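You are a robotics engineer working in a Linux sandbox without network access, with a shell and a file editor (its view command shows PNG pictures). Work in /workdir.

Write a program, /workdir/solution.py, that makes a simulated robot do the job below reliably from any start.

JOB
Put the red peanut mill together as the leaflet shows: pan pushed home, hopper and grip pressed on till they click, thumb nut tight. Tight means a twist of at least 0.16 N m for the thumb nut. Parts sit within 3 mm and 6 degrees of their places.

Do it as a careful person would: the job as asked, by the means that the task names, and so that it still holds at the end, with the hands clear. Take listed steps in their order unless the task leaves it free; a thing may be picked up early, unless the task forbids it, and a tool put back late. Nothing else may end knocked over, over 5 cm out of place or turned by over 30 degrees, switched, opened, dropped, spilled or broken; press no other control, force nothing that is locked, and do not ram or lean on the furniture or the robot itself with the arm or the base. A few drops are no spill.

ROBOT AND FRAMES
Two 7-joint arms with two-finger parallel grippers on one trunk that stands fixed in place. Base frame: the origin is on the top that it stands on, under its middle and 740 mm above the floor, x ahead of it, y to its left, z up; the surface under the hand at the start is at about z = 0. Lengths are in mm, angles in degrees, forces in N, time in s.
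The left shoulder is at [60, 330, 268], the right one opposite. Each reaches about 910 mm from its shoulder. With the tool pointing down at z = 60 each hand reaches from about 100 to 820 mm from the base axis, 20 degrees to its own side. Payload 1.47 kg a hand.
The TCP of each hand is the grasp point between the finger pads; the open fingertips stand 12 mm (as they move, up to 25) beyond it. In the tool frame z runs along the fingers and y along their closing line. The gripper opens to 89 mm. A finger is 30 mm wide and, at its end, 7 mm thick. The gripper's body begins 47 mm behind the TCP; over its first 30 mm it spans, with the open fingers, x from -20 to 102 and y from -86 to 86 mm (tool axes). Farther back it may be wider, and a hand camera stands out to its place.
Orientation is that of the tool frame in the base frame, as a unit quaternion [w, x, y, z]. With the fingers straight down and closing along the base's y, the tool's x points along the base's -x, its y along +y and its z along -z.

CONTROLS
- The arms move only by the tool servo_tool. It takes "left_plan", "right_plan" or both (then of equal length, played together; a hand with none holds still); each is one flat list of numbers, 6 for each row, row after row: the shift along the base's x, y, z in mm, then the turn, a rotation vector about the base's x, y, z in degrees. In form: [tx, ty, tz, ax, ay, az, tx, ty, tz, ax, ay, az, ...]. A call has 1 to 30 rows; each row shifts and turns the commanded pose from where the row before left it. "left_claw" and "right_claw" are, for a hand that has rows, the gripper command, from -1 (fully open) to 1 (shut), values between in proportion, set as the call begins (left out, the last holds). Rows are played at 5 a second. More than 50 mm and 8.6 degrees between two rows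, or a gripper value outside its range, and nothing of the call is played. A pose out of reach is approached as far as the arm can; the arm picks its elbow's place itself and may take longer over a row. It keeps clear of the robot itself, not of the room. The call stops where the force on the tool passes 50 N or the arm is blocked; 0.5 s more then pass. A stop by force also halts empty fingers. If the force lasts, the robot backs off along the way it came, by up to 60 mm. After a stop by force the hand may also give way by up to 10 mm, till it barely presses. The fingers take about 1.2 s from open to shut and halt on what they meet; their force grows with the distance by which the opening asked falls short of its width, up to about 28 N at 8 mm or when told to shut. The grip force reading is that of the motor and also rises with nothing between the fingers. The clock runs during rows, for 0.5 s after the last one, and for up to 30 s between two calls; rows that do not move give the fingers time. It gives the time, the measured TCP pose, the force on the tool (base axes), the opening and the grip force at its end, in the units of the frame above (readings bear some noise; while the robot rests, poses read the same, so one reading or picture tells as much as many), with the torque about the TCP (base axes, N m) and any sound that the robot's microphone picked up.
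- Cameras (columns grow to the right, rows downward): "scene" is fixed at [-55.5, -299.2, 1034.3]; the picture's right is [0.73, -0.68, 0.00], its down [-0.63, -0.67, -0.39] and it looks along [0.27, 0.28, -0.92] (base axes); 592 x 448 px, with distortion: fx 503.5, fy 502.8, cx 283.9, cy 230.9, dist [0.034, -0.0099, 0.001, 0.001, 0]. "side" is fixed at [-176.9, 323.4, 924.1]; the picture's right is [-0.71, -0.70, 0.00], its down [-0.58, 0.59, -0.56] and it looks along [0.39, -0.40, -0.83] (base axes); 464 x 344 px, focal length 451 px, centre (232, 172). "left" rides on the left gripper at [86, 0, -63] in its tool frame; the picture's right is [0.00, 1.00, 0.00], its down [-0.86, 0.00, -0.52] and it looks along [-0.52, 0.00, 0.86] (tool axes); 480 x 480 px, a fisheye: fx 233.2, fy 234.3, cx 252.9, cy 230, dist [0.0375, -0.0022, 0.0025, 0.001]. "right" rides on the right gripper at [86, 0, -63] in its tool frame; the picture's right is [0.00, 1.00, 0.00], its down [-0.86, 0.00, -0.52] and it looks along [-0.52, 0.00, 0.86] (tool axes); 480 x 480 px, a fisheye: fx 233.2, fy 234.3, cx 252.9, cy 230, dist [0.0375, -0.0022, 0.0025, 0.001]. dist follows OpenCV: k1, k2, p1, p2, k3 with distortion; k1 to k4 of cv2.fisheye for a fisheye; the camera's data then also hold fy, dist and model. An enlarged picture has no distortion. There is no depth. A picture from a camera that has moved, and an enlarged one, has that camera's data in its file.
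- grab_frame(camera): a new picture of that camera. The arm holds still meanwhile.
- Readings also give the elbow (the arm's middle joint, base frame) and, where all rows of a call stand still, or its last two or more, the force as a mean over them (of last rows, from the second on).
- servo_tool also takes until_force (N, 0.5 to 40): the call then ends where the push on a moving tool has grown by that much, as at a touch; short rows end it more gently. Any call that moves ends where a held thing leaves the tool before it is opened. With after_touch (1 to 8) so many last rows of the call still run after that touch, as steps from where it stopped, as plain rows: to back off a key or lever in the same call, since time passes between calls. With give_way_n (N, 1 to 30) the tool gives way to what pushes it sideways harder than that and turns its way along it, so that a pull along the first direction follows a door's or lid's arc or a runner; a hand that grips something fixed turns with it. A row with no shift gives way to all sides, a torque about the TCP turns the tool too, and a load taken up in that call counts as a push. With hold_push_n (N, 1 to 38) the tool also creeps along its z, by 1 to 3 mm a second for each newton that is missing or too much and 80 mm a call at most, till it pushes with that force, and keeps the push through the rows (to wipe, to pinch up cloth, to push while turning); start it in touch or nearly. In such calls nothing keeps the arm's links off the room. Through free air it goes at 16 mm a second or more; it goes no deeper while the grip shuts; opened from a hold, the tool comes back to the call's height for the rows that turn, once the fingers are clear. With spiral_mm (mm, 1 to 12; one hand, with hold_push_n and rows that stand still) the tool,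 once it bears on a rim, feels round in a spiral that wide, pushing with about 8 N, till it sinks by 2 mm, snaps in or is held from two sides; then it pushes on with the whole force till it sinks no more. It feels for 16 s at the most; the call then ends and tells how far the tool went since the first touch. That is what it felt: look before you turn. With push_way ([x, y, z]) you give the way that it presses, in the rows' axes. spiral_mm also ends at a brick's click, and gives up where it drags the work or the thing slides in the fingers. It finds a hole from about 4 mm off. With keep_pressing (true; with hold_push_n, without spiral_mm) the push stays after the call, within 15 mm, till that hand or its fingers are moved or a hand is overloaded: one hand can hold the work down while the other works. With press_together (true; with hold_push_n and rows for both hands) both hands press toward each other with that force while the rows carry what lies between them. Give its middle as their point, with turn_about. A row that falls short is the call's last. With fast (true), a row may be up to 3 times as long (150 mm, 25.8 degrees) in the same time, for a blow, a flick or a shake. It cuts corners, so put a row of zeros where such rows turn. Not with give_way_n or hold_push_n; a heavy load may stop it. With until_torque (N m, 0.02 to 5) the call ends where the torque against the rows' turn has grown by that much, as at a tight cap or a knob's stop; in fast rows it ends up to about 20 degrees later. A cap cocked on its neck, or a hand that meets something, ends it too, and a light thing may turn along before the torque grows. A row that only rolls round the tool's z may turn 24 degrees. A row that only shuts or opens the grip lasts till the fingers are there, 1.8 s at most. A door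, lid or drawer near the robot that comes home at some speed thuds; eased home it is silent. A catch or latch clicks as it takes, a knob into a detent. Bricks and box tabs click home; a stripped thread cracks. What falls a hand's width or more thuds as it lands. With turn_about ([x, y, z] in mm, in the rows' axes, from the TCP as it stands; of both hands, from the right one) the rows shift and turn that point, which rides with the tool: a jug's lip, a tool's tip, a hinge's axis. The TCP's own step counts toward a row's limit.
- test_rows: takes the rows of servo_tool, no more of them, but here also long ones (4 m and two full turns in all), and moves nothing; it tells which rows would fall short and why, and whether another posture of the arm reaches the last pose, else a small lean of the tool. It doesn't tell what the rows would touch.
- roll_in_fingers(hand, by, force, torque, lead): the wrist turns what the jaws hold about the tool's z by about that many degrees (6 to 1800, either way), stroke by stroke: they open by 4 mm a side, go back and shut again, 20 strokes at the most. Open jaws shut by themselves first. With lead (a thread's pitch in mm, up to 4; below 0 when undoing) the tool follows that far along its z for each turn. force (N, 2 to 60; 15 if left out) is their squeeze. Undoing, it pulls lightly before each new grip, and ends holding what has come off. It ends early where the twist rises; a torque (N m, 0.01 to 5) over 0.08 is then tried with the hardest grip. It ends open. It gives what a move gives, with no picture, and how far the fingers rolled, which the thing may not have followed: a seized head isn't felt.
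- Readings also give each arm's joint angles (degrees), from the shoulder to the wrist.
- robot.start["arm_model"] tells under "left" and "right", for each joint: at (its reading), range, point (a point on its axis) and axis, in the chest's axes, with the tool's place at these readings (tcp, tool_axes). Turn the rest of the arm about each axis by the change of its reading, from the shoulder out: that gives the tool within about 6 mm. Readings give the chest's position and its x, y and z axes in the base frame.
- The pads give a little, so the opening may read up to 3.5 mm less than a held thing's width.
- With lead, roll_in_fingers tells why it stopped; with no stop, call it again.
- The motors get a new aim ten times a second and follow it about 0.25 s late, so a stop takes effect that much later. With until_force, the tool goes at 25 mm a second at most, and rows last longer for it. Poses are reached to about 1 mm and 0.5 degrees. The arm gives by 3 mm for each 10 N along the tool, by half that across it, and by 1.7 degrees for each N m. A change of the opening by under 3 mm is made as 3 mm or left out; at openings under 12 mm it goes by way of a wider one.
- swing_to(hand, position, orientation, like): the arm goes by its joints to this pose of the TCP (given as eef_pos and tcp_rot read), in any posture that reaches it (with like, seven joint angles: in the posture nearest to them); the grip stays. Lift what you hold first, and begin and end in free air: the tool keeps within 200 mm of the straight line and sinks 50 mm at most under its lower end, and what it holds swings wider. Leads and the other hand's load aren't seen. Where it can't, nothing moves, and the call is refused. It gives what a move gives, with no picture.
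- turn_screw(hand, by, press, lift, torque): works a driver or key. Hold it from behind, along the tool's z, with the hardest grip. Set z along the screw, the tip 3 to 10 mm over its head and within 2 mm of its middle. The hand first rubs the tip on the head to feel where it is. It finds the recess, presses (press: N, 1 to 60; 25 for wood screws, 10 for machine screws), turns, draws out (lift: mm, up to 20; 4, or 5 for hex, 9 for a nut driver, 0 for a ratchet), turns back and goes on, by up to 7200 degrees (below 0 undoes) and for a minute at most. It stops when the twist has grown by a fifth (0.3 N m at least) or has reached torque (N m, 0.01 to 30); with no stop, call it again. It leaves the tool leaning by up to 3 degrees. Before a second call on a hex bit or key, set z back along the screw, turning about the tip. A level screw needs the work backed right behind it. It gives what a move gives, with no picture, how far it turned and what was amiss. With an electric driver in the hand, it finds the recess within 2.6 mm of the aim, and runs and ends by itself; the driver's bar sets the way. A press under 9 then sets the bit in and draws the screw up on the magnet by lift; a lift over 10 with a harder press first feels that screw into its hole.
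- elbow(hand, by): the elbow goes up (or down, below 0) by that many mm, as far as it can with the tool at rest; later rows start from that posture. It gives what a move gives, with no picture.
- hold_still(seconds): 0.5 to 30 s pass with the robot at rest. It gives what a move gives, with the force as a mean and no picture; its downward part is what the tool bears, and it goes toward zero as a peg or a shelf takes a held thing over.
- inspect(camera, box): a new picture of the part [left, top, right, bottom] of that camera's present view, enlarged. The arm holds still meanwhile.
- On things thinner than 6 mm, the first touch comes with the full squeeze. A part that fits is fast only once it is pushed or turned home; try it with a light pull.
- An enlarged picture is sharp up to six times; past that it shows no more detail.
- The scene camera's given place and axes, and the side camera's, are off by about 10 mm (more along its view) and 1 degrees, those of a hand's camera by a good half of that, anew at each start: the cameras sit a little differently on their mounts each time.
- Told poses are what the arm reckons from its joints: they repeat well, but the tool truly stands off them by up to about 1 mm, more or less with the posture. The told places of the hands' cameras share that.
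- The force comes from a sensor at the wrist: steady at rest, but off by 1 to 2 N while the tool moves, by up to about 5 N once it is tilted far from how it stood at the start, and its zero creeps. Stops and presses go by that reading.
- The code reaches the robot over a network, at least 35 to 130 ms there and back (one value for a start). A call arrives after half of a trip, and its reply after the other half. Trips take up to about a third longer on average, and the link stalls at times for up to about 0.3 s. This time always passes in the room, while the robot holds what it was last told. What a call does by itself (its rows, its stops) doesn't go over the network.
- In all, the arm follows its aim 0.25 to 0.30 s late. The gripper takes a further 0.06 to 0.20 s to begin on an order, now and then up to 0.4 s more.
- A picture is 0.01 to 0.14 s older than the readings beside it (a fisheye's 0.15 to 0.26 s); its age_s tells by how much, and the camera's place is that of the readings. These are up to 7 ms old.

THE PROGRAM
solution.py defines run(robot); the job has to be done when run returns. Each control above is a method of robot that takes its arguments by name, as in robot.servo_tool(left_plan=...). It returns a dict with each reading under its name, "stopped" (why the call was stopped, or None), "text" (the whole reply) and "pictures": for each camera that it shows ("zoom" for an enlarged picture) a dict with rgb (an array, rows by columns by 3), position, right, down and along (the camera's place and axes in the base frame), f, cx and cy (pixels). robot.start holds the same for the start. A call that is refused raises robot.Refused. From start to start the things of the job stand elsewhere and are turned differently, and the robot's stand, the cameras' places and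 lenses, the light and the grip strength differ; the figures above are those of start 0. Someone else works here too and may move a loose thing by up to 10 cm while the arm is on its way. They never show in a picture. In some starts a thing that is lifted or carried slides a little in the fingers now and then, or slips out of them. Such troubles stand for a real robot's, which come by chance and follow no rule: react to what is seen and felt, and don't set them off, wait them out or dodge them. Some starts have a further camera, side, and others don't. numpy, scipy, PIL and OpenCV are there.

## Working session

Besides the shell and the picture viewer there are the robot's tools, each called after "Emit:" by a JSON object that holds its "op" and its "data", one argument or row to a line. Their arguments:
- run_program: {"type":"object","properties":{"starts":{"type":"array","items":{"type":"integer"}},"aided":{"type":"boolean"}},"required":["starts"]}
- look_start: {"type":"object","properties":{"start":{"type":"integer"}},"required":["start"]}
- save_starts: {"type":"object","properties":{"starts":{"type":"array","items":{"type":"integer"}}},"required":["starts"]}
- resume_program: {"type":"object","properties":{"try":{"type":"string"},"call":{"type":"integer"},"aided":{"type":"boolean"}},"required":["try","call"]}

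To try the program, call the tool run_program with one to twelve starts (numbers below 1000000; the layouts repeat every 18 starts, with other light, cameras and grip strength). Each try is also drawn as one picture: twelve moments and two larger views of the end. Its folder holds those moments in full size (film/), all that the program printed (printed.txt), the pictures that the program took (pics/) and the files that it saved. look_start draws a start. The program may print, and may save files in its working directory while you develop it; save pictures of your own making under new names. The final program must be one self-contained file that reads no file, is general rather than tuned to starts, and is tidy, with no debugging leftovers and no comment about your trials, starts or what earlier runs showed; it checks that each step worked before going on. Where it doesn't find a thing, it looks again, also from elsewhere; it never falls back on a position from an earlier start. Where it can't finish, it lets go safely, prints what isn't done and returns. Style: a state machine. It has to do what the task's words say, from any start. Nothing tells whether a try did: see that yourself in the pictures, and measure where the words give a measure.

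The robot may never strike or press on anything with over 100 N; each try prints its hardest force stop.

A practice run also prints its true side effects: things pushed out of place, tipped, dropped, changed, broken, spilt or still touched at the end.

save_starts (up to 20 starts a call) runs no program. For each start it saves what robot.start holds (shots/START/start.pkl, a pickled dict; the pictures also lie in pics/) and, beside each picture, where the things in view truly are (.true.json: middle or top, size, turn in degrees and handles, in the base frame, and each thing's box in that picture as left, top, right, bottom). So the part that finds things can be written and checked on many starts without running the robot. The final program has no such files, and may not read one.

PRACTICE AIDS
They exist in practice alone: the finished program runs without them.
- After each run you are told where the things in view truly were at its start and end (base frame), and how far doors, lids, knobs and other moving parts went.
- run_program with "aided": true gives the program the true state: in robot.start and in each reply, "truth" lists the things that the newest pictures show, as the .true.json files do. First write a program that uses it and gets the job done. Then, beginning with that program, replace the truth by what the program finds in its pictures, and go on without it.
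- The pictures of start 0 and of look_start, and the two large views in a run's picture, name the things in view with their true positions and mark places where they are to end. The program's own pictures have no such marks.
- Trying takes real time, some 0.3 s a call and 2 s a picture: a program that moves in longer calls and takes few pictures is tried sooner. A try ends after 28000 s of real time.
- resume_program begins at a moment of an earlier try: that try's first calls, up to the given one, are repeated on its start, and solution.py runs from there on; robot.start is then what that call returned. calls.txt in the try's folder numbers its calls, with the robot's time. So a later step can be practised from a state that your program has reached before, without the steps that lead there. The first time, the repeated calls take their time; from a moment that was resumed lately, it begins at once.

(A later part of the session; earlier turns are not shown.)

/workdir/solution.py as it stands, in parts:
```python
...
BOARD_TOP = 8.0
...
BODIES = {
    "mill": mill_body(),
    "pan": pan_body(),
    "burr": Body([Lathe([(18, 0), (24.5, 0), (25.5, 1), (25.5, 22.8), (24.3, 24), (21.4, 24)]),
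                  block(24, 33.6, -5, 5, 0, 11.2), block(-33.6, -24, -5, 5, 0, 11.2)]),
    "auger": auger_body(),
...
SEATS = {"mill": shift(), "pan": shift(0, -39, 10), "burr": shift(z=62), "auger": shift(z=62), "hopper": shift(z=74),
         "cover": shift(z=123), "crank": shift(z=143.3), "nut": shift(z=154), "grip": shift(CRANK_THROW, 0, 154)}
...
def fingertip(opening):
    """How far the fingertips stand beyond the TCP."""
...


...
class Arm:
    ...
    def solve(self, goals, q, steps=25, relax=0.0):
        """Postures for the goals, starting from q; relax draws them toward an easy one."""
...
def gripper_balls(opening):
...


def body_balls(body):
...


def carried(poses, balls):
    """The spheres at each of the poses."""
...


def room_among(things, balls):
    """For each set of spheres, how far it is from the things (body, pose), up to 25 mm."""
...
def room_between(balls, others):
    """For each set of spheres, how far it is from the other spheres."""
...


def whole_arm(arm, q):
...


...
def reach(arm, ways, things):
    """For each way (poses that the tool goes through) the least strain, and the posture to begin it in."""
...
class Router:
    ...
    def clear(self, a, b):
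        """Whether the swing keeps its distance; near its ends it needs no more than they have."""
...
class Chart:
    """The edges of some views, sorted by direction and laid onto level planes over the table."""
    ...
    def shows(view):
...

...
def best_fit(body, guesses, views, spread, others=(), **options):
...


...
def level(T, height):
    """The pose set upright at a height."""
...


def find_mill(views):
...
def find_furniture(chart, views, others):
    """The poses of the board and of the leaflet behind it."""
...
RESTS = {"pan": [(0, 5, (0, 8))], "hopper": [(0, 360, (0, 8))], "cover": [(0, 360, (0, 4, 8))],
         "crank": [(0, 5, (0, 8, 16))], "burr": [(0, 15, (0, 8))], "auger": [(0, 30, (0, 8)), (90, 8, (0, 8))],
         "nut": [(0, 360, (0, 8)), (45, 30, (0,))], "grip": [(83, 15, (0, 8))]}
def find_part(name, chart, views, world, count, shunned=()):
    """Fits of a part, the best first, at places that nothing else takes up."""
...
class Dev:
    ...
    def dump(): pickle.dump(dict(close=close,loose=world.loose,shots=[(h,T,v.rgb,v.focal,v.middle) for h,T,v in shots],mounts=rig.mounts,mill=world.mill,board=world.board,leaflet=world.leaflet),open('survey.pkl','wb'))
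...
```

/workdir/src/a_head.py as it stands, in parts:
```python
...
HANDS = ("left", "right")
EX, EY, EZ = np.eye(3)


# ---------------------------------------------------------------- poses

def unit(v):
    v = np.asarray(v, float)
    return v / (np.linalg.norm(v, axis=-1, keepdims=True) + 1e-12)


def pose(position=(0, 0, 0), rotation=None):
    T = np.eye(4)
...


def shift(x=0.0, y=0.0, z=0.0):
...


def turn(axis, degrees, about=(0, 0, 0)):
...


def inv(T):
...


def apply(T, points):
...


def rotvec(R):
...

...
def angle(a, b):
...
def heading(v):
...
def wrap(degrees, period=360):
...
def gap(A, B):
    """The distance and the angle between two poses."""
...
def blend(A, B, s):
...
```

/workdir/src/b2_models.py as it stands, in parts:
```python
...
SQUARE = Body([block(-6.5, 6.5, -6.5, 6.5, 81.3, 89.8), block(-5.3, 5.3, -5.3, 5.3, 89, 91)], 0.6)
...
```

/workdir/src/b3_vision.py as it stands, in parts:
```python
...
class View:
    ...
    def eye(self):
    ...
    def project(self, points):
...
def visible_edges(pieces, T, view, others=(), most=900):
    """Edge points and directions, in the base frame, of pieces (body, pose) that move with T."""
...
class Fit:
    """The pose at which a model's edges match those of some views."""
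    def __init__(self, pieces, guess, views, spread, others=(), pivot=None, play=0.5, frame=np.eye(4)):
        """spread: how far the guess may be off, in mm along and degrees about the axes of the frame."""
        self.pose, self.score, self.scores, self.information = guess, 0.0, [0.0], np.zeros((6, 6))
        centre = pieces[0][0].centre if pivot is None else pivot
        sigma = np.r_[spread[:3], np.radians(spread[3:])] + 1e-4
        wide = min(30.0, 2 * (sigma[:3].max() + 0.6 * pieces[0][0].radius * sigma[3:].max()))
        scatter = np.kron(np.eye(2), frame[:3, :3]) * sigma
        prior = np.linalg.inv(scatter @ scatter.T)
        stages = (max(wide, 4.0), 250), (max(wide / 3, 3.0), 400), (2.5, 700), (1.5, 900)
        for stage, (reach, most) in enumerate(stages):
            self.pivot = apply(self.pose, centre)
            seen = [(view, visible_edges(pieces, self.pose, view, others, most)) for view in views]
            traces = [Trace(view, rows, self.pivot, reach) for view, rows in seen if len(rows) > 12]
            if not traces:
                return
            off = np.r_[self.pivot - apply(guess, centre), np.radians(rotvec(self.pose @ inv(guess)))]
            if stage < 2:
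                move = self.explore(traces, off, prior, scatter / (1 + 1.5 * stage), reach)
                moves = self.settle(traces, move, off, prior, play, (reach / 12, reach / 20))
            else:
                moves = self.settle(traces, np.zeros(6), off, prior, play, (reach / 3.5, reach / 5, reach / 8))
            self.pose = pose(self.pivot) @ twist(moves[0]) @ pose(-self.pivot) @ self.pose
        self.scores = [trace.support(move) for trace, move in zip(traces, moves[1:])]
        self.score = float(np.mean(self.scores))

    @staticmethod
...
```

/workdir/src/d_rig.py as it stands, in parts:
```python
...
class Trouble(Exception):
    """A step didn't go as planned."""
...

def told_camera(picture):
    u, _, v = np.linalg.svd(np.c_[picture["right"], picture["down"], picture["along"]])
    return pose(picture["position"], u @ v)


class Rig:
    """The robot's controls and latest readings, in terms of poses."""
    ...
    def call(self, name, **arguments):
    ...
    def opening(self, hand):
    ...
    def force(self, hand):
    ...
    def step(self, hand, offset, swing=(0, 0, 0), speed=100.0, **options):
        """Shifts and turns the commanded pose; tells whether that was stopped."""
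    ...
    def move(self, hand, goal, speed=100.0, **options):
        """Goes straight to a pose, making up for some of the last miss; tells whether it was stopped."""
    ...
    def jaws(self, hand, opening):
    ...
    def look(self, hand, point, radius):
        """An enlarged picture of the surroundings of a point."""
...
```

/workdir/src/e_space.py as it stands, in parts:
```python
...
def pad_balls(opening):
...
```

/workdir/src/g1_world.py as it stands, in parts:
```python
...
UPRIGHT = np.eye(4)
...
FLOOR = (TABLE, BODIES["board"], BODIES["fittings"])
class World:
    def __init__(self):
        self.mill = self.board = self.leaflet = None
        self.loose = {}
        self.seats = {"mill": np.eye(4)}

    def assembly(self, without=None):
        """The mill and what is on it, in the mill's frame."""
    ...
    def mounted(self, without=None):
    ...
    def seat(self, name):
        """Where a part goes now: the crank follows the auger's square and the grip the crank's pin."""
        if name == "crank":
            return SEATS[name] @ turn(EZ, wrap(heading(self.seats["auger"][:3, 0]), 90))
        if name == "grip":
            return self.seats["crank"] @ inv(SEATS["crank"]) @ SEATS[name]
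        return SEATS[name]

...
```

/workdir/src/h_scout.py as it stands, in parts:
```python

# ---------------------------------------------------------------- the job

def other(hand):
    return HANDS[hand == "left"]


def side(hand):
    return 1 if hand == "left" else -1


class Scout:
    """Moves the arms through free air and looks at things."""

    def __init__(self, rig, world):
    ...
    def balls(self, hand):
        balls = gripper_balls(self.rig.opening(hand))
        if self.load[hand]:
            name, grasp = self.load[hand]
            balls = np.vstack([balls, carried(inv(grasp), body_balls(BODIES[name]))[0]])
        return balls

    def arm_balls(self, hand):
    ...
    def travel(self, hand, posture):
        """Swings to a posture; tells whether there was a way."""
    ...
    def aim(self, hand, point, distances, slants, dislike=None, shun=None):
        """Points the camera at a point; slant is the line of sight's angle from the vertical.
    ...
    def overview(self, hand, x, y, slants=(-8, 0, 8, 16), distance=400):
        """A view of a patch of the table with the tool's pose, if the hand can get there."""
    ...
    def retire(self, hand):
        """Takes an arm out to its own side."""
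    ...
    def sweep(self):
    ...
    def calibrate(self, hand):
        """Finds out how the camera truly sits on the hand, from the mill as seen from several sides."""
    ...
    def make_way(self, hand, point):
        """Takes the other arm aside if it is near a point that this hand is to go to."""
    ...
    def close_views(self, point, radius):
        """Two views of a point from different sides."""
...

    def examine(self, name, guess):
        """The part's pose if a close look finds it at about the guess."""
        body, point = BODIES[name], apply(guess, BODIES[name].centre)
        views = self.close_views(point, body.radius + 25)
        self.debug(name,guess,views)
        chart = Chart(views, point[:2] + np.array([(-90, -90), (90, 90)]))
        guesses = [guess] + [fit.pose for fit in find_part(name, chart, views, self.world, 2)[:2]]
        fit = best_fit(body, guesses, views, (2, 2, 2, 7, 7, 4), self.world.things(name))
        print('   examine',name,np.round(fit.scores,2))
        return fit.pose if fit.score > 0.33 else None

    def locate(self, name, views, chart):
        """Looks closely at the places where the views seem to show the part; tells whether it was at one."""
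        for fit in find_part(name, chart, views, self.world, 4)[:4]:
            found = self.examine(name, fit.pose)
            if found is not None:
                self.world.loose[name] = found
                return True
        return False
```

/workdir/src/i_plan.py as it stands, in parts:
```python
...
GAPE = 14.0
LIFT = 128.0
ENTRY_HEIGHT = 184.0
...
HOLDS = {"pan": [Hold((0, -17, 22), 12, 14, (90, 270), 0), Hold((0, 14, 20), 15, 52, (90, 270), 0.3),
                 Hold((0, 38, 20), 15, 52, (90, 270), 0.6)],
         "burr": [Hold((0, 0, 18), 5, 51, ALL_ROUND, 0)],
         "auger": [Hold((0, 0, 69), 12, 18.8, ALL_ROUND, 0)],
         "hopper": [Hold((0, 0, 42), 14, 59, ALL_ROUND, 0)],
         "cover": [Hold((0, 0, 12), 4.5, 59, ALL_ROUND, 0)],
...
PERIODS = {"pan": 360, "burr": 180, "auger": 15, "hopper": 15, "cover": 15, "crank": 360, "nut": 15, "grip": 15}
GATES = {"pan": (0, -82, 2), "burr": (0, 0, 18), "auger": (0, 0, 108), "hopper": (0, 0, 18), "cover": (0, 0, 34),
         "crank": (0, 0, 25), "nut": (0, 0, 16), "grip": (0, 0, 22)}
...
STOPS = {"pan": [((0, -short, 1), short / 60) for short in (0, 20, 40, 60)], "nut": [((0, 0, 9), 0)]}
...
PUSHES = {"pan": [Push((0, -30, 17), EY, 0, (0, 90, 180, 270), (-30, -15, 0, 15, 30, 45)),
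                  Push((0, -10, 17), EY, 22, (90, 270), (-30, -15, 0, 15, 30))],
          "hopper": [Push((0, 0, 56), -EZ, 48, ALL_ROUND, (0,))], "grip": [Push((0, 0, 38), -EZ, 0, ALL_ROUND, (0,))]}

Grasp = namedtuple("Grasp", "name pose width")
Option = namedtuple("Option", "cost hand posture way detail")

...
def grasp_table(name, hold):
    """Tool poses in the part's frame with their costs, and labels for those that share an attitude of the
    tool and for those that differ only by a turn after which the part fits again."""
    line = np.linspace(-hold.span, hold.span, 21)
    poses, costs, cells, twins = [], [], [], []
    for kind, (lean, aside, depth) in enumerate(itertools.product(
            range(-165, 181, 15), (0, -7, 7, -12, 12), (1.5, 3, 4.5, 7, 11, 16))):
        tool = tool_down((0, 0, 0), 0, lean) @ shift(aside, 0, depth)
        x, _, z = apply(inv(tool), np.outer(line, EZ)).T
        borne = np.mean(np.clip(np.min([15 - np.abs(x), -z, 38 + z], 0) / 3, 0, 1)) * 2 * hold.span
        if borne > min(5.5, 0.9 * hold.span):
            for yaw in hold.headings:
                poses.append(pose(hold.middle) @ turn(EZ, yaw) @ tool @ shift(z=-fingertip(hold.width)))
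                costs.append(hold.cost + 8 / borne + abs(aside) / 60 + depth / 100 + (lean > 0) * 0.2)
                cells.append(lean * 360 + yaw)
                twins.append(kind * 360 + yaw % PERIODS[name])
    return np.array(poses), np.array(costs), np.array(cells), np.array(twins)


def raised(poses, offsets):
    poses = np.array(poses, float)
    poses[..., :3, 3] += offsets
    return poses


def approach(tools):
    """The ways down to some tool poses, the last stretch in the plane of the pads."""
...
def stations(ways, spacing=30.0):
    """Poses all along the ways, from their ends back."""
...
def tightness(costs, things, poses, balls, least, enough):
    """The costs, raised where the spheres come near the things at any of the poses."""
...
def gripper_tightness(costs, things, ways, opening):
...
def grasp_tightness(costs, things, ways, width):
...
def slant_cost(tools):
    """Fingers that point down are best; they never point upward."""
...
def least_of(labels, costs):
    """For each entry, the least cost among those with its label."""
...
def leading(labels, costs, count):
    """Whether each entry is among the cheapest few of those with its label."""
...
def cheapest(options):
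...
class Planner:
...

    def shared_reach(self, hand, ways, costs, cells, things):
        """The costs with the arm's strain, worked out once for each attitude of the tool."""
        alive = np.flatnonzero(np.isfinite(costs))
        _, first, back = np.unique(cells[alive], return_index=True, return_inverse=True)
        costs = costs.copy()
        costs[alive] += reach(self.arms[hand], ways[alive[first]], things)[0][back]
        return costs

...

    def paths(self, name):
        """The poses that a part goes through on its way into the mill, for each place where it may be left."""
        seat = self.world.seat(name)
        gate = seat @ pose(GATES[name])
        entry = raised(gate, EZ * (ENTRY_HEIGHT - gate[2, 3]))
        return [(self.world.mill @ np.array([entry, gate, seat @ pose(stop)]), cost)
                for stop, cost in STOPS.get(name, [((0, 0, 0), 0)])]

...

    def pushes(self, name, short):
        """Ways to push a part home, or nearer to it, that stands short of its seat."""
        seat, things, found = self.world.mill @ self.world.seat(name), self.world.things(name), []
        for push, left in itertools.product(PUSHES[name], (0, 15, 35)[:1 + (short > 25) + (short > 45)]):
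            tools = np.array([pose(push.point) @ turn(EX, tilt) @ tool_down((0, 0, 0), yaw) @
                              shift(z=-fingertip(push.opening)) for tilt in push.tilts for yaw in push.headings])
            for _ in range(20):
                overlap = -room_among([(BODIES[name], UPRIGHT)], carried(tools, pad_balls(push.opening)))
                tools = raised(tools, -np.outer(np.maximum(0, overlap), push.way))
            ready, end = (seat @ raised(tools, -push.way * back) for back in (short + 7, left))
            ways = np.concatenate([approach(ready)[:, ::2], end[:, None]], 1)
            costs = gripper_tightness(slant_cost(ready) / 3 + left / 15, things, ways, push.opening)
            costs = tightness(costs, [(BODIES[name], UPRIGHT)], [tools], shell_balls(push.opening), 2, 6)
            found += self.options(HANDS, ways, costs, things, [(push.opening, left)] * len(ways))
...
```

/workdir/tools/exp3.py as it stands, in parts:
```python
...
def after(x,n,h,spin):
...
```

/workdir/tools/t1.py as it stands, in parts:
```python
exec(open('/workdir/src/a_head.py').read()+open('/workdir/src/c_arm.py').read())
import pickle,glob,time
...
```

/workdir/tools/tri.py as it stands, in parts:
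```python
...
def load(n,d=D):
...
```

```bash
cd /workdir && python3 - <<'EOF'
p='/workdir/src/i_plan.py'; s=open(p).read()

s=s.replace('''Grasp = namedtuple("Grasp", "name pose width")
''','''# A target has paths for a part with their costs, the turn after which the part fits again, and
# whether it lies in the mill or is a free spot where the part is set down to be taken anew.
Target = namedtuple("Target", "paths period in_mill")
Grasp = namedtuple("Grasp", "name pose width")
''')
s=s.replace('''    """Tool poses in the part's frame with their costs, and labels for those that share an attitude of the
    tool and for those that differ only by a turn after which the part fits again."""''','''    """Tool poses in the part's frame, with their costs, leans, headings and numbers for their kinds."""''')
s=s.replace("    poses, costs, cells, twins = [], [], [], []\n","    table = []\n")
old=s[s.index("            for yaw in hold.headings:"):s.index("def raised(")]
new='''            cost = hold.cost + 8 / borne + abs(aside) / 60 + depth / 100 + (lean > 0) * 0.2
            table += [(pose(hold.middle) @ turn(EZ, yaw) @ tool @ shift(z=-fingertip(hold.width)), cost, lean, yaw, kind)
                      for yaw in hold.headings]
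    return [np.array(column) for column in zip(*table)]


'''
s=s.replace(old,new)
old=s[s.index("    def paths(self, name):"):s.index("    def pushes(")]
new='''    def seating(self, name):
        """The part's place in the mill as a target; the crank is turned to its heading once it is on."""
        seat = self.world.seat(name)
        gate = seat @ pose(GATES[name])
        entry = raised(gate, EZ * (ENTRY_HEIGHT - gate[2, 3]))
        return Target([(self.world.mill @ np.array([entry, gate, seat @ pose(stop)] + [SEATS[name]] * (name == "crank")),
                        cost) for stop, cost in STOPS.get(name, [((0, 0, 0), 0)])], PERIODS[name], True)

    def staging(self, name):
        """Free spots on the board, on either side, as a target."""
        body, things = BODIES[name], [thing for thing in self.world.things(name) if thing[0] not in FLOOR[:2]]
        spots = apply(self.world.board, [(x, y, BOARD_TOP) for x in range(-260, 261, 20) for y in range(-100, 101, 20)])
        balls = np.c_[spots, np.full(len(spots), np.hypot(*(body.high - body.centre)[:2]))]
        crowding = 60 - room_among(things, balls[:, None], 60)
        paths = []
        for hand in HANDS:
            costs = crowding / 12 + np.linalg.norm(spots[:, :2] - (350, 150 * side(hand)), axis=1) / 100
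            spot = pose(spots[costs.argmin()] - body.centre * (1, 1, 0))
            paths.append((np.array([shift(z=height) @ spot for height in (LIFT, 20, 0)]), costs.min() / 3))
        return Target(paths, 15, False)

    def fitting_costs(self, name, target, path, grasps, width, costs):
        """What it costs to bring a part along a path and to draw the hand away."""
        ways, things = path @ grasps[:, None], self.world.things(name)
        costs = costs + slant_cost(ways[:, -1])
        if name == "nut" and target.in_mill:
            costs[(grasps[:, 2, 2] > -0.998) | (np.hypot(*grasps[:, :2, 3].T) > 2.5)] = np.inf
        if name == "pan" and target.in_mill and len(path) > 1:
            rest = [(body, at) for body, at in things if body is not BODIES["mill"]]
            costs += tightness(np.zeros(1), rest, stations(path[None]), body_balls(BODIES[name]), 2, 6)
            costs = gripper_tightness(costs, things, approach(ways[:, -1]), width + GAPE)
        return ways, grasp_tightness(costs, things, ways, width)

    def picks(self, name, place, target):
        """Ways to pick a part up with a grasp in which it can be brought to the target."""
        return cheapest(option for hold in HOLDS[name] for option in self.picks_at(name, place, target, hold))

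    def picks_at(self, name, place, target, hold):
        things, own = self.world.things(name), [(BODIES[name], place)]
        grasps, priors, leans, yaws, kinds = grasp_table(name, hold)
        attitudes, twins = leans * 360 + yaws, kinds * 360 + yaws % target.period
        ways, kept = approach(place @ grasps), True

        def wanted(costs):
            return np.where(np.isfinite(least_of(twins, costs)), 0, np.inf)

        # The first round weighs only the ways' ends, and keeps the best few grasps of each attitude.
        for start in (2, 0):
            costs = np.where(kept, priors + slant_cost(ways[:, -1]), np.inf)
            costs = tightness(costs, own, [ways[:, -1]], pad_balls(hold.width), -1.3, -1)
            costs = grasp_tightness(costs, things, ways[:, start:], hold.width)
            costs = tightness(costs, own, stations(ways[:, start:]), gripper_balls(hold.width + GAPE), 2, 4)
            fittings = [self.fitting_costs(name, target, path[start:], grasps, hold.width, wanted(costs) + cost)
                        for path, cost in target.paths]
            kept = leading(attitudes, costs + least_of(twins, np.min([each for _, each in fittings], 0)), 2)
        for hand in HANDS:
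            total = self.shared_reach(hand, ways, np.where(kept, costs, np.inf), attitudes, things)
            total += least_of(twins, np.min([self.shared_reach(hand, inward, each + wanted(total), attitudes, things)
                                             for inward, each in fittings], 0))
            total[~leading(attitudes, total, 1)] = np.inf
            picking = reach(self.arms[hand], ways[best := np.argsort(total)[:10]], things)
            yield from (Option(total[i], hand, posture, ways[i], Grasp(name, grasps[i], hold.width))
                        for i, strain, posture in zip(best, *picking) if total[i] + strain < np.inf)

    def fittings(self, hand, grasp, target):
        """Ways to bring the held part to the target."""
        turned, found = np.array([turn(EZ, spin) for spin in range(0, 360, target.period)]), []
        for path, cost in target.paths:
            about = turned if target.in_mill else pose(BODIES[grasp.name].centre) @ turned @ pose(-BODIES[grasp.name].centre)
            ways, costs = self.fitting_costs(grasp.name, target, path, about @ grasp.pose, grasp.width, cost)
            found += self.options([hand], ways, costs, self.world.things(grasp.name), path @ about[:, None])
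        return cheapest(found)

'''
s=s.replace(old,new)
s=s.replace("def shared_reach(self, hand, ways, costs, cells, things):","def shared_reach(self, hand, ways, costs, attitudes, things):").replace("np.unique(cells[alive]","np.unique(attitudes[alive]")
open(p,'w').write(s)

p='/workdir/src/h_scout.py'; s=open(p).read()
s=s.replace('''

# ---------------------------------------------------------------- the job

def other(hand):
    return HANDS[hand == "left"]


def side(hand):
    return 1 if hand == "left" else -1


class Scout''','''

# ---------------------------------------------------------------- moving and looking

class Scout''')
s=s.replace('''            name, grasp = self.load[hand]
            balls = np.vstack([balls, carried(inv(grasp), body_balls(BODIES[name]))[0]])''','''            name, grasp, _ = self.load[hand]
            balls = np.vstack([balls, carried(inv(grasp), body_balls(BODIES[name]))[0]])''')
old=s[s.index("    def examine("):]
new='''    def examine(self, name, guess):
        """The part's pose if a close look finds it at about the guess."""
        body, point, things = BODIES[name], apply(guess, BODIES[name].centre), self.world.things(name)
        views = self.close_views(point, body.radius + 25)
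        chart = Chart(views, point[:2] + np.array([(-90, -90), (90, 90)]))
        guesses = [guess] + [fit.pose for fit in find_part(name, chart, views, self.world, 2)[:2]]
        fit = best_fit(body, guesses, views, (2, 2, 2, 7, 7, 4), things)
        for _ in range(3 if fit.score > 0.15 else 0):
            tilted = [fit.pose @ turn(axis, 16, body.centre) for axis in (EX, -EX, EY, -EY)]
            rival = best_fit(body, tilted, views, (2, 2, 2, 6, 6, 4), things)
            if rival.score < fit.score + 0.02:
                break
            fit = rival
        return fit.pose if fit.score > 0.33 else None

    def locate(self, name, views, chart):
        """Looks closely at the places where the views seem to show the part; tells whether it was at one."""
        for fit in find_part(name, chart, views, self.world, 4)[:4]:
            found = self.examine(name, fit.pose)
            if found is not None:
                self.world.loose[name] = found
                return True
        return False
'''
s=s.replace(old,new)
open(p,'w').write(s)

p='/workdir/src/a_head.py'; s=open(p).read()
s=s.replace('''EX, EY, EZ = np.eye(3)

''','''EX, EY, EZ = np.eye(3)


def other(hand):
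    return HANDS[hand == "left"]


def side(hand):
    return 1 if hand == "left" else -1

''')
open(p,'w').write(s)

p='/workdir/src/b3_vision.py'; s=open(p).read()
s=s.replace("self.pose, self.score, self.scores, self.information = guess, 0.0, [0.0], np.zeros((6, 6))","self.pose, self.score, self.scores, self.points, self.information = guess, 0.0, [0.0], 0, np.zeros((6, 6))")
s=s.replace('''        self.score = float(np.mean(self.scores))
''','''        counts = [len(trace.uv) for trace in traces]
        self.score, self.points = float(np.average(self.scores, weights=np.minimum(counts, 100))), sum(counts)
''')
open(p,'w').write(s)

p='/workdir/src/g1_world.py'; s=open(p).read()
s=s.replace('''        self.seats = {"mill": np.eye(4)}
''','''        self.seats = {"mill": np.eye(4)}
        self.square = 0.0
''').replace('''turn(EZ, wrap(heading(self.seats["auger"][:3, 0]), 90))''','''turn(EZ, self.square)''')
open(p,'w').write(s)
EOF
cat > src/j_work.py <<'EOF'


# ---------------------------------------------------------------- handling parts

TOUCH = 7.0
CATCH = 1.5


class Worker(Scout):
    """Takes hold of parts, measures them against the mill and moves them near other things."""

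    def __init__(self, rig, world):
        super().__init__(rig, world)
        self.exits = {hand: [] for hand in HANDS}

    def clear_way(self, hand):
        """Takes the other arm aside, if it is near the one that is to go there."""
        return self.retire(other(hand))

    def swept(self, option):
        arm = self.rig.arms[option.hand]
        return whole_arm(arm, arm.solve(option.way, option.posture, 12)[0]).reshape(-1, 4)

    def begin(self, options, opening=None):
        """Takes an arm to the start of the first of the options that it has a way to."""
        for option in options[:8]:
            hand = option.hand
            if opening and abs(opening(option) - self.rig.opening(hand)) > 2:
                self.rig.jaws(hand, opening(option))
            if room_between(self.swept(option)[None], self.arm_balls(other(hand)))[0] < 40:
                if not self.retire(other(hand)) and not (self.retire(hand) and self.retire(other(hand))):
                    continue
            if self.travel(hand, option.posture) or (self.retire(other(hand)) and self.travel(hand, option.posture)):
                return option
        raise Trouble("no way was found")

    def creep(self, hand, goal, speed=25.0):
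        """Goes straight to a pose until something is touched; tells whether that happened."""
        return self.rig.move(hand, goal, speed, until_force=TOUCH)

    def withdraw(self, hand):
        """Goes back out by the way that the hand came in."""
        while self.exits[hand]:
            goal = self.exits[hand].pop()
            if self.rig.move(hand, goal, 70, until_force=25):
                raise Trouble(f"the {hand} hand was caught on its way out")

    def let_go(self, hand):
        grasp, self.load[hand] = self.load[hand], None
        self.rig.jaws(hand, grasp.width + GAPE)
        self.withdraw(hand)

    def holding(self, hand):
        return self.load[hand] is not None and -5 < self.rig.opening(hand) - self.load[hand].width < 3

    def check_hold(self, hand):
        if not self.holding(hand):
            raise Trouble(f"the {self.load[hand].name} isn't in the {hand} hand")

    def held(self, hand):
        return self.rig.tool(hand) @ inv(self.load[hand].pose)

    def confirm(self, hand, name, place):
        """Where a part lies, by a look from the hand that is about to take it."""
        body = BODIES[name]
        view = self.rig.look(hand, apply(place, body.centre), body.radius + 15)
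        fit = Fit([(body, UPRIGHT)], place, [view], (2.5, 2.5, 0.4, 0.7, 0.7, 2.5), self.world.things(name))
        if fit.points < 60:
            return place
        if fit.score < 0.25:
            raise Trouble(f"the {name} isn't where it was")
        return fit.pose

    def take(self, options, place):
        """Shuts a hand on a part; tells which hand."""
        option = self.begin(options, lambda option: option.detail.width + GAPE)
        hand, grasp = option.hand, option.detail
        self.exits[hand] = []
        for station in (1, 2):
            place = self.confirm(hand, grasp.name, place)
            way = approach(place @ grasp.pose)
            self.exits[hand].append(way[station - 1])
            if self.creep(hand, way[station]) and gap(self.rig.tool(hand), way[station])[0] > 2:
                raise Trouble(f"the {hand} hand met something on its way to the {grasp.name}")
        self.rig.jaws(hand, 0)
        self.load[hand] = grasp
        self.check_hold(hand)
        return hand

    def watch(self, hand, point, tool, shun=None, front=None):
        """Sets the other hand's camera where it sees a point from another side than this hand's will."""
        own = unit((tool @ self.rig.mounts[hand])[:3, 3] - point)

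        def dislike(eyes):
            lines = unit(eyes - point)
            behind = 0 if front is None else 8 * np.maximum(0, 0.2 - lines @ front)
            return (4 * (lines @ own) ** 2 + 6 * (lines @ tool[:3, 1]) ** 2 + 2 * lines[:, 2] + behind +
                    np.linalg.norm(eyes - point, axis=1) / 100)

        return self.aim(other(hand), point, [260, 320, 400], [30, 47, 62], dislike, shun)

    def mill_views(self, hands, point, radius, name, place):
        """Views of a point near the mill, their cameras' poses set right by the mill as they show it."""
        world, found = self.world, []
        for hand in hands:
            view = self.rig.look(hand, point, radius)
            found.append((view, Fit(world.assembly(name), world.mill, [view], (1.5, 1.5, 1, 0.2, 0.2, 0.5),
                                    [(BODIES[name], place)], apply(inv(world.mill), point))))
        sure = [fit for _, fit in found if fit.points > 150]
        if sure and max(fit.score for fit in sure) < 0.25:
            raise Moved("the mill isn't where it was")
        if len(sure) == 2 and min(fit.score for fit in sure) > 0.3:
            world.mill = level(blend(sure[0].pose, sure[1].pose, 0.5), BOARD_TOP)
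        for view, fit in found:
            if fit.score > 0.25:
                view.camera = world.mill @ inv(fit.pose) @ view.camera
        return [view for view, _ in found]

    def measure(self, hand, cameras, point, radius, at_mill):
        """Finds out how the part sits in the hand."""
        self.check_hold(hand)
        grasp, held = self.load[hand], self.held(hand)
        views = (self.mill_views(cameras, point, radius, grasp.name, held) if at_mill else
                 [self.rig.look(camera, point, radius) for camera in cameras])
        tool = self.rig.tool(hand)

        def fitted(pivots, spread):
            guesses = [tool @ turn(EY, pivot, (0, 0, 12)) @ inv(grasp.pose) for pivot in pivots]
            return best_fit(BODIES[grasp.name], guesses, views, spread, self.world.things(grasp.name),
                            pivot=apply(grasp.pose, (0, 0, 12)), play=0.2, frame=tool)

        fit = fitted([0], (2.5, 1.2, 2.5, 1.5, 4, 1.5))
        if fit.score < 0.42:
            rival = fitted([0, -15, 15, -30, 30], (5, 1.2, 5, 2, 7, 2))
            fit = rival if rival.score > fit.score + 0.04 else fit
        if fit.score < 0.25:
            raise Trouble(f"the {grasp.name} wasn't made out in the {hand} hand")
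        self.load[hand] = grasp._replace(pose=inv(fit.pose) @ tool)

    def swivel(self, hand):
        """Turns the held crank about the rod till it points as the leaflet shows."""
        start, off = self.rig.aims[hand], heading((inv(self.world.mill) @ self.held(hand))[:3, 0])
        count = int(np.ceil(abs(off) / 6))
        for i in range(count if abs(off) > 0.7 else 0):
            if self.creep(hand, turn(EZ, -off * (i + 1) / count, self.world.mill[:3, 3]) @ start):
                raise Trouble("the crank wouldn't turn")
        self.exits[hand] = [shift(z=45) @ self.rig.tool(hand)]

    def screw_down(self, hand):
        """Rolls the held nut on until it is tight; tells whether it is."""
        for _ in range(6):
            reply = self.rig.call("roll_in_fingers", hand=hand, by=1800, lead=1.0, torque=0.25, force=20)
            self.rig.aims[hand], self.rig.settled = self.rig.tool(hand), False
            self.exits[hand] = [shift(z=45) @ self.rig.tool(hand)]
            if reply["stopped"]:
                return "torque asked for" in reply["stopped"]
        return False
EOF
python3 - <<'EOF'
p='/workdir/src/j_work.py'; s=open(p).read()
a=s.index("    def clear_way"); b=s.index("    def swept")
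s=s[:a]+s[b:]
open(p,'w').write(s)
p='/workdir/src/d_rig.py'; s=open(p).read()
s=s.replace('''def told_camera''','''class Moved(Trouble):
    """The mill isn't where it was last seen."""


def told_camera''')
open(p,'w').write(s)
EOF
cat > src/k_job.py <<'EOF'


# ---------------------------------------------------------------- the job

ORDER = ("pan", "burr", "auger", "hopper", "cover", "crank", "nut", "grip")
MOST_SETBACKS = 7


class Job(Worker):
    """The state machine: each state does one step, checks it and returns the next state."""

    def __init__(self, robot):
        super().__init__(Rig(robot), World())
        self.planner = Planner(self.rig.arms, self.world)
        self.finished, self.setbacks, self.stagings = set(), Counter(), Counter()
        self.last_seen = {}
        self.part = self.hand = self.target = self.path = self.cameras = None

    def run(self):
        state = self.survey
        while state:
            state = self.advance(state)

    def advance(self, state):
        try:
            return state()
        except Trouble as trouble:
            print(f"{self.part or 'bench'}, {state.__name__}: {trouble}")
            self.setbacks[self.part] += 1
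            if self.setbacks[self.part] >= MOST_SETBACKS:
                return self.give_up
            return self.follow_mill if isinstance(trouble, Moved) else self.recover

    def survey(self):
        """Finds the mill, the furniture and the parts, and calibrates the cameras on the mill."""
        world, shots = self.world, self.sweep()
        views = [view for _, _, view in shots]
        world.mill = find_mill(views)
        if world.mill is None:
            raise Trouble("the mill wasn't found")
        for hand in HANDS:
            self.calibrate(hand)
        for hand, tool, view in shots:
            view.camera = tool @ self.rig.mounts[hand]
        chart = Chart(views)
        world.board, world.leaflet = find_furniture(chart, views, world.mounted())
        for name in RESTS:
            self.locate(name, views, chart)
        return self.choose

    def choose(self):
        self.part = next((name for name in ORDER if name not in self.finished), None)
        if self.part is None:
            return self.review
        if self.part in self.world.seats:
            return self.press if self.part in PUSHES else self.tighten
        if self.part not in self.world.loose:
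            return self.seek
        return self.gauge if self.part == "crank" else self.pick

    def seek(self):
        """Looks for the part round the place where it was last seen, then all over the bench."""
        if self.part in self.last_seen:
            x, y, _ = point = self.last_seen.pop(self.part)
            hand = HANDS[int(y < 0)]
            self.make_way(hand, point)
            views = [view for aside in (-60, 60) for _, _, view in self.overview(hand, x, y + aside)]
            if views and self.locate(self.part, views, Chart(views)):
                return self.choose
        views = [view for _, _, view in self.sweep()]
        if not self.locate(self.part, views, Chart(views)):
            raise Trouble("it wasn't found")
        return self.choose

    def gauge(self):
        """Finds how the auger's square is turned."""
        auger = self.world.mill @ SEATS["auger"]
        views = self.close_views(apply(auger, SQUARE.centre), 25)
        fit = best_fit(SQUARE, [auger @ turn(EZ, spin) for spin in range(0, 90, 15)], views,
                       (1, 1, 0.7, 0.2, 0.2, 7), self.world.mounted("auger"))
        if fit.score < 0.2:
            raise Trouble("the auger's square wasn't made out")
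        self.world.square = wrap(heading((inv(auger) @ fit.pose)[:3, 0]), 90)
        return self.pick

    def pick(self):
        """Takes the part so that it can go into the mill or, failing that, be set down in a better place."""
        name, place = self.part, self.world.loose[self.part]
        self.target = self.planner.seating(name)
        options = self.planner.picks(name, place, self.target)
        cost = options[0].cost if options else np.inf
        if cost > 8:
            staging = self.planner.staging(name)
            detours = self.planner.picks(name, place, staging)
            if detours and detours[0].cost + 4 * (1 + self.stagings[name]) < cost:
                self.target, options = staging, detours
        self.last_seen[name] = apply(place, BODIES[name].centre)
        self.hand = self.take(options, place)
        del self.world.loose[name]
        self.withdraw(self.hand)
        self.check_hold(self.hand)
        return self.carry

    def carry(self):
        """Brings the part over its target and measures how it sits in the hand."""
        hand, grasp = self.hand, self.load[self.hand]
        options = self.planner.fittings(hand, grasp, self.target)
        if not options and self.target.in_mill:
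            self.target = self.planner.staging(self.part)
            options = self.planner.fittings(hand, grasp, self.target)
        option = self.begin(options)
        self.last_seen[self.part] = self.held(hand)[:3, 3]
        self.check_hold(hand)
        self.path = inv(self.world.mill) @ option.detail
        front = -self.world.mill[:3, 1] if self.part == "pan" and self.target.in_mill else None
        watched = self.watch(hand, self.focus(self.path[1]), option.way[1], self.swept(option), front)
        self.cameras = [hand] + [other(hand)] * watched
        point = apply(self.held(hand), BODIES[self.part].centre * (1, 1, 0)) - 30 * EZ
        self.measure(hand, self.cameras, point, 125, self.target.in_mill)
        slid = gap(self.load[hand].pose, grasp.pose)
        if slid[0] > 4 or slid[1] > 6:
            return self.carry
        return self.insert if self.target.in_mill else self.set_down

    def focus(self, local):
        """The point to look at when the part is at a pose in the mill's frame."""
        return apply(self.world.mill @ local, (0, 45, 20) if self.part == "pan" else (0, 0, 0))

    def tool_for(self, local):
        return self.world.mill @ local @ self.load[self.hand].pose

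    def set_down(self):
        """Stands the part on a free spot."""
        hand, (above, near, spot) = self.hand, self.path
        self.stagings[self.part] += 1
        self.exits[hand] = [self.tool_for(above)]
        if self.creep(hand, self.tool_for(near)):
            raise Trouble("the spot to set it down on isn't free")
        self.rig.move(hand, self.tool_for(shift(z=-1.5) @ spot), 12, until_force=4)
        place = self.held(hand)
        self.let_go(hand)
        self.last_seen[self.part] = apply(place, BODIES[self.part].centre)
        if (found := self.examine(self.part, place)) is not None:
            self.world.loose[self.part] = found
        return self.choose

    def insert(self):
        """Lines the part up just short of its place and eases it in."""
        hand, name, (entry, gate, stop, *_) = self.hand, self.part, self.path
        way = unit((stop - gate)[:3, 3] * (1, 1, name != "pan"))
        self.exits[hand] = [self.tool_for(entry)]
        self.creep(hand, self.tool_for(gate))
        for _ in range(3):
            self.measure(hand, self.cameras, self.focus(gate), 75, True)
            miss = inv(self.world.mill @ gate) @ self.held(hand)
            self.creep(hand, self.tool_for(gate))
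            if np.linalg.norm(np.cross(miss[:3, 3], way)) < 0.6 and angle(miss[:3, 2], EZ) < 1:
                break
        self.exits[hand].append(self.tool_for(gate))
        self.rig.heard = ""
        length = (stop - gate)[:3, 3] @ way
        for share, speed in ((min(14 / length, 0.5), 10), (max(1 - 8 / length, 0.5), 25), (1 + 1 / length, 10)):
            if self.creep(hand, self.tool_for(blend(gate, stop, share)), speed):
                break
        self.check_hold(hand)
        short = (stop - inv(self.world.mill) @ self.held(hand))[:3, 3] @ way
        if short > 2 + CATCH * (name in PUSHES):
            raise Trouble(f"it stuck {short:.0f} mm short")
        self.exits[hand] = [raised(self.rig.tool(hand), EZ * (entry - stop)[2, 3])]
        if name == "crank":
            self.swivel(hand)
        self.world.seats[name] = SEATS[name] if name == "crank" else stop
        if name == "nut":
            self.world.seats[name] = SEATS[name]
            if self.screw_down(hand):
                self.finished.add(name)
        elif name not in PUSHES:
            self.finished.add(name)
        self.let_go(hand)
        return self.verify

    def verify(self):
        """Sees whether the part sits where it was left."""
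        name, world = self.part, self.world
        body, place = BODIES[name], world.mill @ world.seats[name]
        point = apply(place, (0, 0, 20) if name == "pan" else body.centre)
        views = self.mill_views(self.cameras, point, 80, name, place)
        place = world.mill @ world.seats[name]
        spread = (0.7, 5, 1, 1, 1, 1) if name == "pan" else (1, 1, 2.5, 2, 2, 2)
        fit = Fit([(body, UPRIGHT)], place, views, spread, world.mounted(name), frame=world.mill, play=0.2)
        off = inv(place) @ fit.pose
        if fit.score < 0.25 or np.linalg.norm(off[:3, 3]) > 2.5 + CATCH * (name in PUSHES) or angle(off[:3, 2], EZ) > 5.5:
            self.finished.discard(name)
            del world.seats[name]
            self.last_seen[name] = point
            raise Trouble("it doesn't sit in its place")
        if name == "crank":
            world.seats[name] = inv(world.mill) @ fit.pose
        return self.choose

    def press(self):
        """Pushes the pan home, or presses the hopper or the grip on till it clicks."""
        name, world, push = self.part, self.world, PUSHES[self.part][0]
        short = (world.seat(name) - world.seats[name])[:3, 3] @ push.way
        option = self.begin(self.planner.pushes(name, short), lambda option: option.detail[0])
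        hand, (above, ready, end), left = option.hand, option.way, option.detail[1]
        way = unit((end - ready)[:3, 3])
        self.exits[hand] = [above]
        if self.creep(hand, ready):
            raise Trouble(f"the {hand} hand met something on its way to push")
        self.exits[hand].append(ready)
        self.rig.heard = ""
        if name == "pan":
            touched = self.creep(hand, raised(end, way * (0 if left else 6)), 15)
        else:
            self.creep(hand, raised(end, way * 3), 15)
            touched = any(self.rig.step(hand, way * 1.5, speed=8) or "snap" in self.rig.heard or
                          -self.rig.force(hand) @ way > 32 for _ in range(12))
        missing = (end - self.rig.tool(hand))[:3, 3] @ way
        self.withdraw(hand)
        if missing > 3:
            raise Trouble(f"it stuck {missing:.0f} mm short")
        world.seats[name] = world.seat(name) @ pose(-push.way * left)
        if left:
            return self.press
        if not touched or (name != "pan" and "snap" not in self.rig.heard):
            raise Trouble("it wasn't felt to go home")
        self.finished.add(name)
        self.cameras = [hand]
        return self.verify

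    def tighten(self):
        """Takes the nut again where it sits and rolls it on."""
        place = self.world.mill @ SEATS["nut"]
        hand = self.take(self.planner.picks("nut", place, Target([(np.array([place] * 3), 0)], 15, True)), place)
        tight = self.screw_down(hand)
        self.let_go(hand)
        if not tight:
            raise Trouble("it didn't get tight")
        self.finished.add("nut")
        self.cameras = [hand]
        return self.verify

    def review(self):
        """Takes the hands clear."""
        for hand in HANDS:
            self.retire(hand)
        print("The mill is assembled.")

    def recover(self):
        """Gets the hands free and goes on from what they hold."""
        for hand in HANDS:
            if self.load[hand] and not self.holding(hand):
                self.let_go(hand)
            self.withdraw(hand)
        if self.world.leaflet is None:
            return self.survey
        if self.hand and self.load[self.hand]:
            return self.carry
        self.world.loose.pop(self.part, None)
        return self.choose

    def follow_mill(self):
        return self.recover

    def give_up(self):
        print("Not done:", ", ".join(name for name in ORDER if name not in self.finished))


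def run(robot):
    Job(robot).run()
EOF
cat > tools/harness.py <<'EOF'

# ======== dev harness ========
import pickle,time,sys,os,glob
RESUME=None   # (try, call)
STOP_AFTER=None
np.set_printoptions(precision=1,suppress=True,linewidth=200)
_T0=time.time(); LOG=[]
def log(*a): LOG.append(' '.join(map(str,a))); open('log.txt','a').write(LOG[-1]+'\n')
class Dev:
    def __init__(s,robot): s.r=robot; s.Refused=robot.Refused; s.start=robot.start; s.n=0; s.t=0
    def __getattr__(s,name):
        def f(**k):
            try: r=getattr(s.r,name)(**k)
            except s.Refused as e: log('   REFUSED',name,e,np.round(k.get('like',0))); raise
            s.n+=1; s.t=r.get('time',s.t)
            extra=[l for l in r['text'].split('\n') if not l.startswith(('left','right','chest','time','truth'))]
            h=k.get('hand') or ('left' if 'left_plan' in k else 'right')
            if name=='servo_tool' and (extra or h+'_claw' in k or 'until_force' not in k):
                log('   >',s.n,h[0],[e[:110] for e in extra] or '','p',r[h+'_eef_pos'],'F',r[h+'_force'],'w',r[h+'_width'])
            elif extra and name not in('grab_frame','inspect'): log('   >',s.n,name,[e[:110] for e in extra])
            if name=='swing_to':
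                d=np.abs(np.array(r[k['hand']+'_joint angles'])-k['like']).max()
                if d>12: log('   POSTURE OFF',s.n,np.round(k['like']),r[k['hand']+'_joint angles'])
            return r
        return f
_NAMES={id(b):n for n,b in BODIES.items()}; _NAMES[id(SQUARE)]='square'
_DEV=[None]; _CNT=Counter()
def overlay(tag,fit):
    pieces,views,others,guess=fit.args; ims=[]
    for v in views:
        s=420/v.rgb.shape[1]; im=cv2.resize((255*(v.rgb[:,:,::-1]/255.)**0.8).astype(np.uint8),None,fx=s,fy=s,interpolation=cv2.INTER_AREA)
        sets=[(pieces,fit.pose,others,(0,255,0))]
        if _DEV[0].world.mill is not None and tag not in('examine','confirm'): sets.append((_DEV[0].world.assembly(_DEV[0].part),_DEV[0].world.mill,[(pieces[0][0],fit.pose)],(255,255,0)))
        for p,T,o,col in sets:
            rows=visible_edges(p,T,v,o,350)
            if len(rows):
                for a,b in (v.project(rows[:,:3])+.5)*s-.5: cv2.circle(im,(int(a*16),int(b*16)),10,col,-1,cv2.LINE_AA,4)
        ims.append(cv2.resize(im,(420,420)))
    n=f"{_DEV[0].rig.robot.n:04d}_{_NAMES[id(pieces[0][0])]}_{tag}"
    if ims: cv2.imwrite(n+'.jpg',np.hstack(ims))
    pickle.dump(dict(views=[(cv2.imencode('.png',v.rgb)[1],v.camera,v.focal,v.middle,[a for b,a in v.screens]) for v in views],pose=fit.pose,guess=guess,others=[(_NAMES[id(b)],a) for b,a in others if id(b) in _NAMES]),open(n+'.pkl','wb'))
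_FITS=[]
_init=Fit.__init__
def _fit(self,pieces,guess,views,spread,others=(),*a,**k):
    _init(self,pieces,guess,views,spread,others,*a,**k); self.args=(pieces,views,list(others),guess); _FITS.append(self); del _FITS[:-40]
Fit.__init__=_fit
def _d(a,b,frame=None):
    R=np.eye(3) if frame is None else frame[:3,:3].T
    return f"{R@(a[:3,3]-b[:3,3])} {R@rotvec(a@inv(b))}"
def wrapm(cls,name,after):
    f=getattr(cls,name)
    def g(self,*a,**k):
        _FITS.clear(); r=None
        try: r=f(self,*a,**k); return r
        finally: after(self,r,*a,**k)
    g.__name__=name; setattr(cls,name,g)
def _best(body):
    fs=[f for f in _FITS if f.args[0][0][0] is body and f.args[1]]
    return max([f for f in fs if f.args[1][0] is fs[-1].args[1][0]],key=lambda f:f.score) if fs else None
def _anchors(): return ' '.join(f"[{f.score:.2f}/{f.points} {(apply(f.pose@inv(f.args[3]),f.pivot)-f.pivot)}]" for f in _FITS if f.args[0][0][0] is BODIES['mill'])
def _report(tag,body,self):
    f=_best(body)
    if f: log(f"   {tag} {self.rig.robot.n} {_NAMES[id(body)]} {np.round(f.scores,2).tolist()} n{f.points}",_d(f.pose,f.args[3],self.world.mill) if tag!='examine' else f"{apply(f.pose,body.centre)} tilt {angle(f.pose[:3,2],EZ):.0f} yaw {heading(f.pose[:3,0]):.0f}",_anchors()); overlay(tag,f)
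wrapm(Scout,'examine',lambda s,r,n,g:_report('examine',BODIES[n],s))
wrapm(Worker,'confirm',lambda s,r,h,n,p:_report('confirm',BODIES[n],s))
wrapm(Worker,'measure',lambda s,r,*a:_report('measure',BODIES[s.part],s))
wrapm(Job,'verify',lambda s,r:_report('verify',BODIES[s.part],s))
wrapm(Job,'gauge',lambda s,r:(_report('gauge',SQUARE,s),log('   square',round(s.world.square,1))))
def _begun(s,o,*a,**k):
    if o:
        d=o.detail
        if isinstance(d,Grasp):
            G=d.pose; z=G[:3,2]; yaw=heading(np.cross(G[:3,1],EZ)); d=f"w{d.width:.0f} yaw {yaw:.0f} lean {np.degrees(np.arctan2(z@turn(EZ,yaw)[:3,0],-z[2])):.0f} at {G[:3,3]}"
        elif isinstance(d,np.ndarray): d=f"to {(inv(s.world.mill)@d[2])[:3,3]} in_mill {s.target.in_mill}"
        log(f"   begin {o.hand} cost {o.cost:.1f} {d} q {o.posture.round().astype(int).tolist()}")
wrapm(Worker,'begin',_begun)
_SKIP=('rig','world','planner')
def run(robot):
    dev=Dev(robot); state=None
    if RESUME:
        c=pickle.load(open(f'/workdir/runs/{RESUME[0]}/ck_{RESUME[1]:04d}.pkl','rb')); dev.start=c['start']; dev.n=RESUME[1]
    first={k:v for k,v in dev.start.items() if k!='pictures'}; first['pictures']={h:dev.start['pictures'][h] for h in HANDS}
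    job=_DEV[0]=Job(dev); state=job.survey
    if RESUME:
        job.rig.now=c['now']; job.rig.mounts,job.rig.aims=c['rig']; job.world.__dict__.update(c['world']); job.__dict__.update(c['job']); state=getattr(job,c['state'])
        job.load={h:Grasp(*g) if g else None for h,g in job.load.items()}; job.target=Target(*job.target) if job.target else None
    while state:
        j={k:v for k,v in job.__dict__.items() if k not in _SKIP}; j['load']={h:tuple(g) if g else None for h,g in job.load.items()}; j['target']=tuple(job.target) if job.target else None
        if not os.path.exists(f'ck_{dev.n:04d}.pkl'): pickle.dump(dict(start=first,now={k:v for k,v in job.rig.now.items() if k!='pictures'},rig=(job.rig.mounts,job.rig.aims),world=job.world.__dict__,job=j,state=state.__name__),open(f'ck_{dev.n:04d}.pkl','wb'))
        if state.__name__!='choose': log(f"{dev.n} {job.part} {state.__name__} (sim {dev.t:.0f}, real {time.time()-_T0:.0f})")
        before=sum(job.setbacks.values()); state=job.advance(state)
        if sum(job.setbacks.values())>before: log('!! TROUBLE')
        if STOP_AFTER in job.finished and state.__name__=='choose': break
    log('end',dev.n,'sim',dev.t,'real',round(time.time()-_T0),dict(job.setbacks))
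_print=print
def print(*a): _print(*a); log('  PRINT',*a)
EOF
cat > tools/mk.sh <<'EOF'
#!/bin/bash
# usage: mk.sh [try call] ; STOP=part
cd /workdir; cat src/*.py tools/harness.py > solution.py
[ -n "$1" ] && sed -i "s/^RESUME=None.*/RESUME=('$1',$2)/" solution.py
[ -n "$STOP" ] && sed -i "s/^STOP_AFTER=None/STOP_AFTER='$STOP'/" solution.py
python3 -c "import ast;ast.parse(open('solution.py').read())" && echo built
EOF
chmod +x tools/mk.sh; tools/mk.sh; python3 -c "
import time; t=time.time(); exec(open('/workdir/solution.py').read()); print(time.time()-t)"; rm -f log.txt
```

```text
built
0.9328386783599854
```

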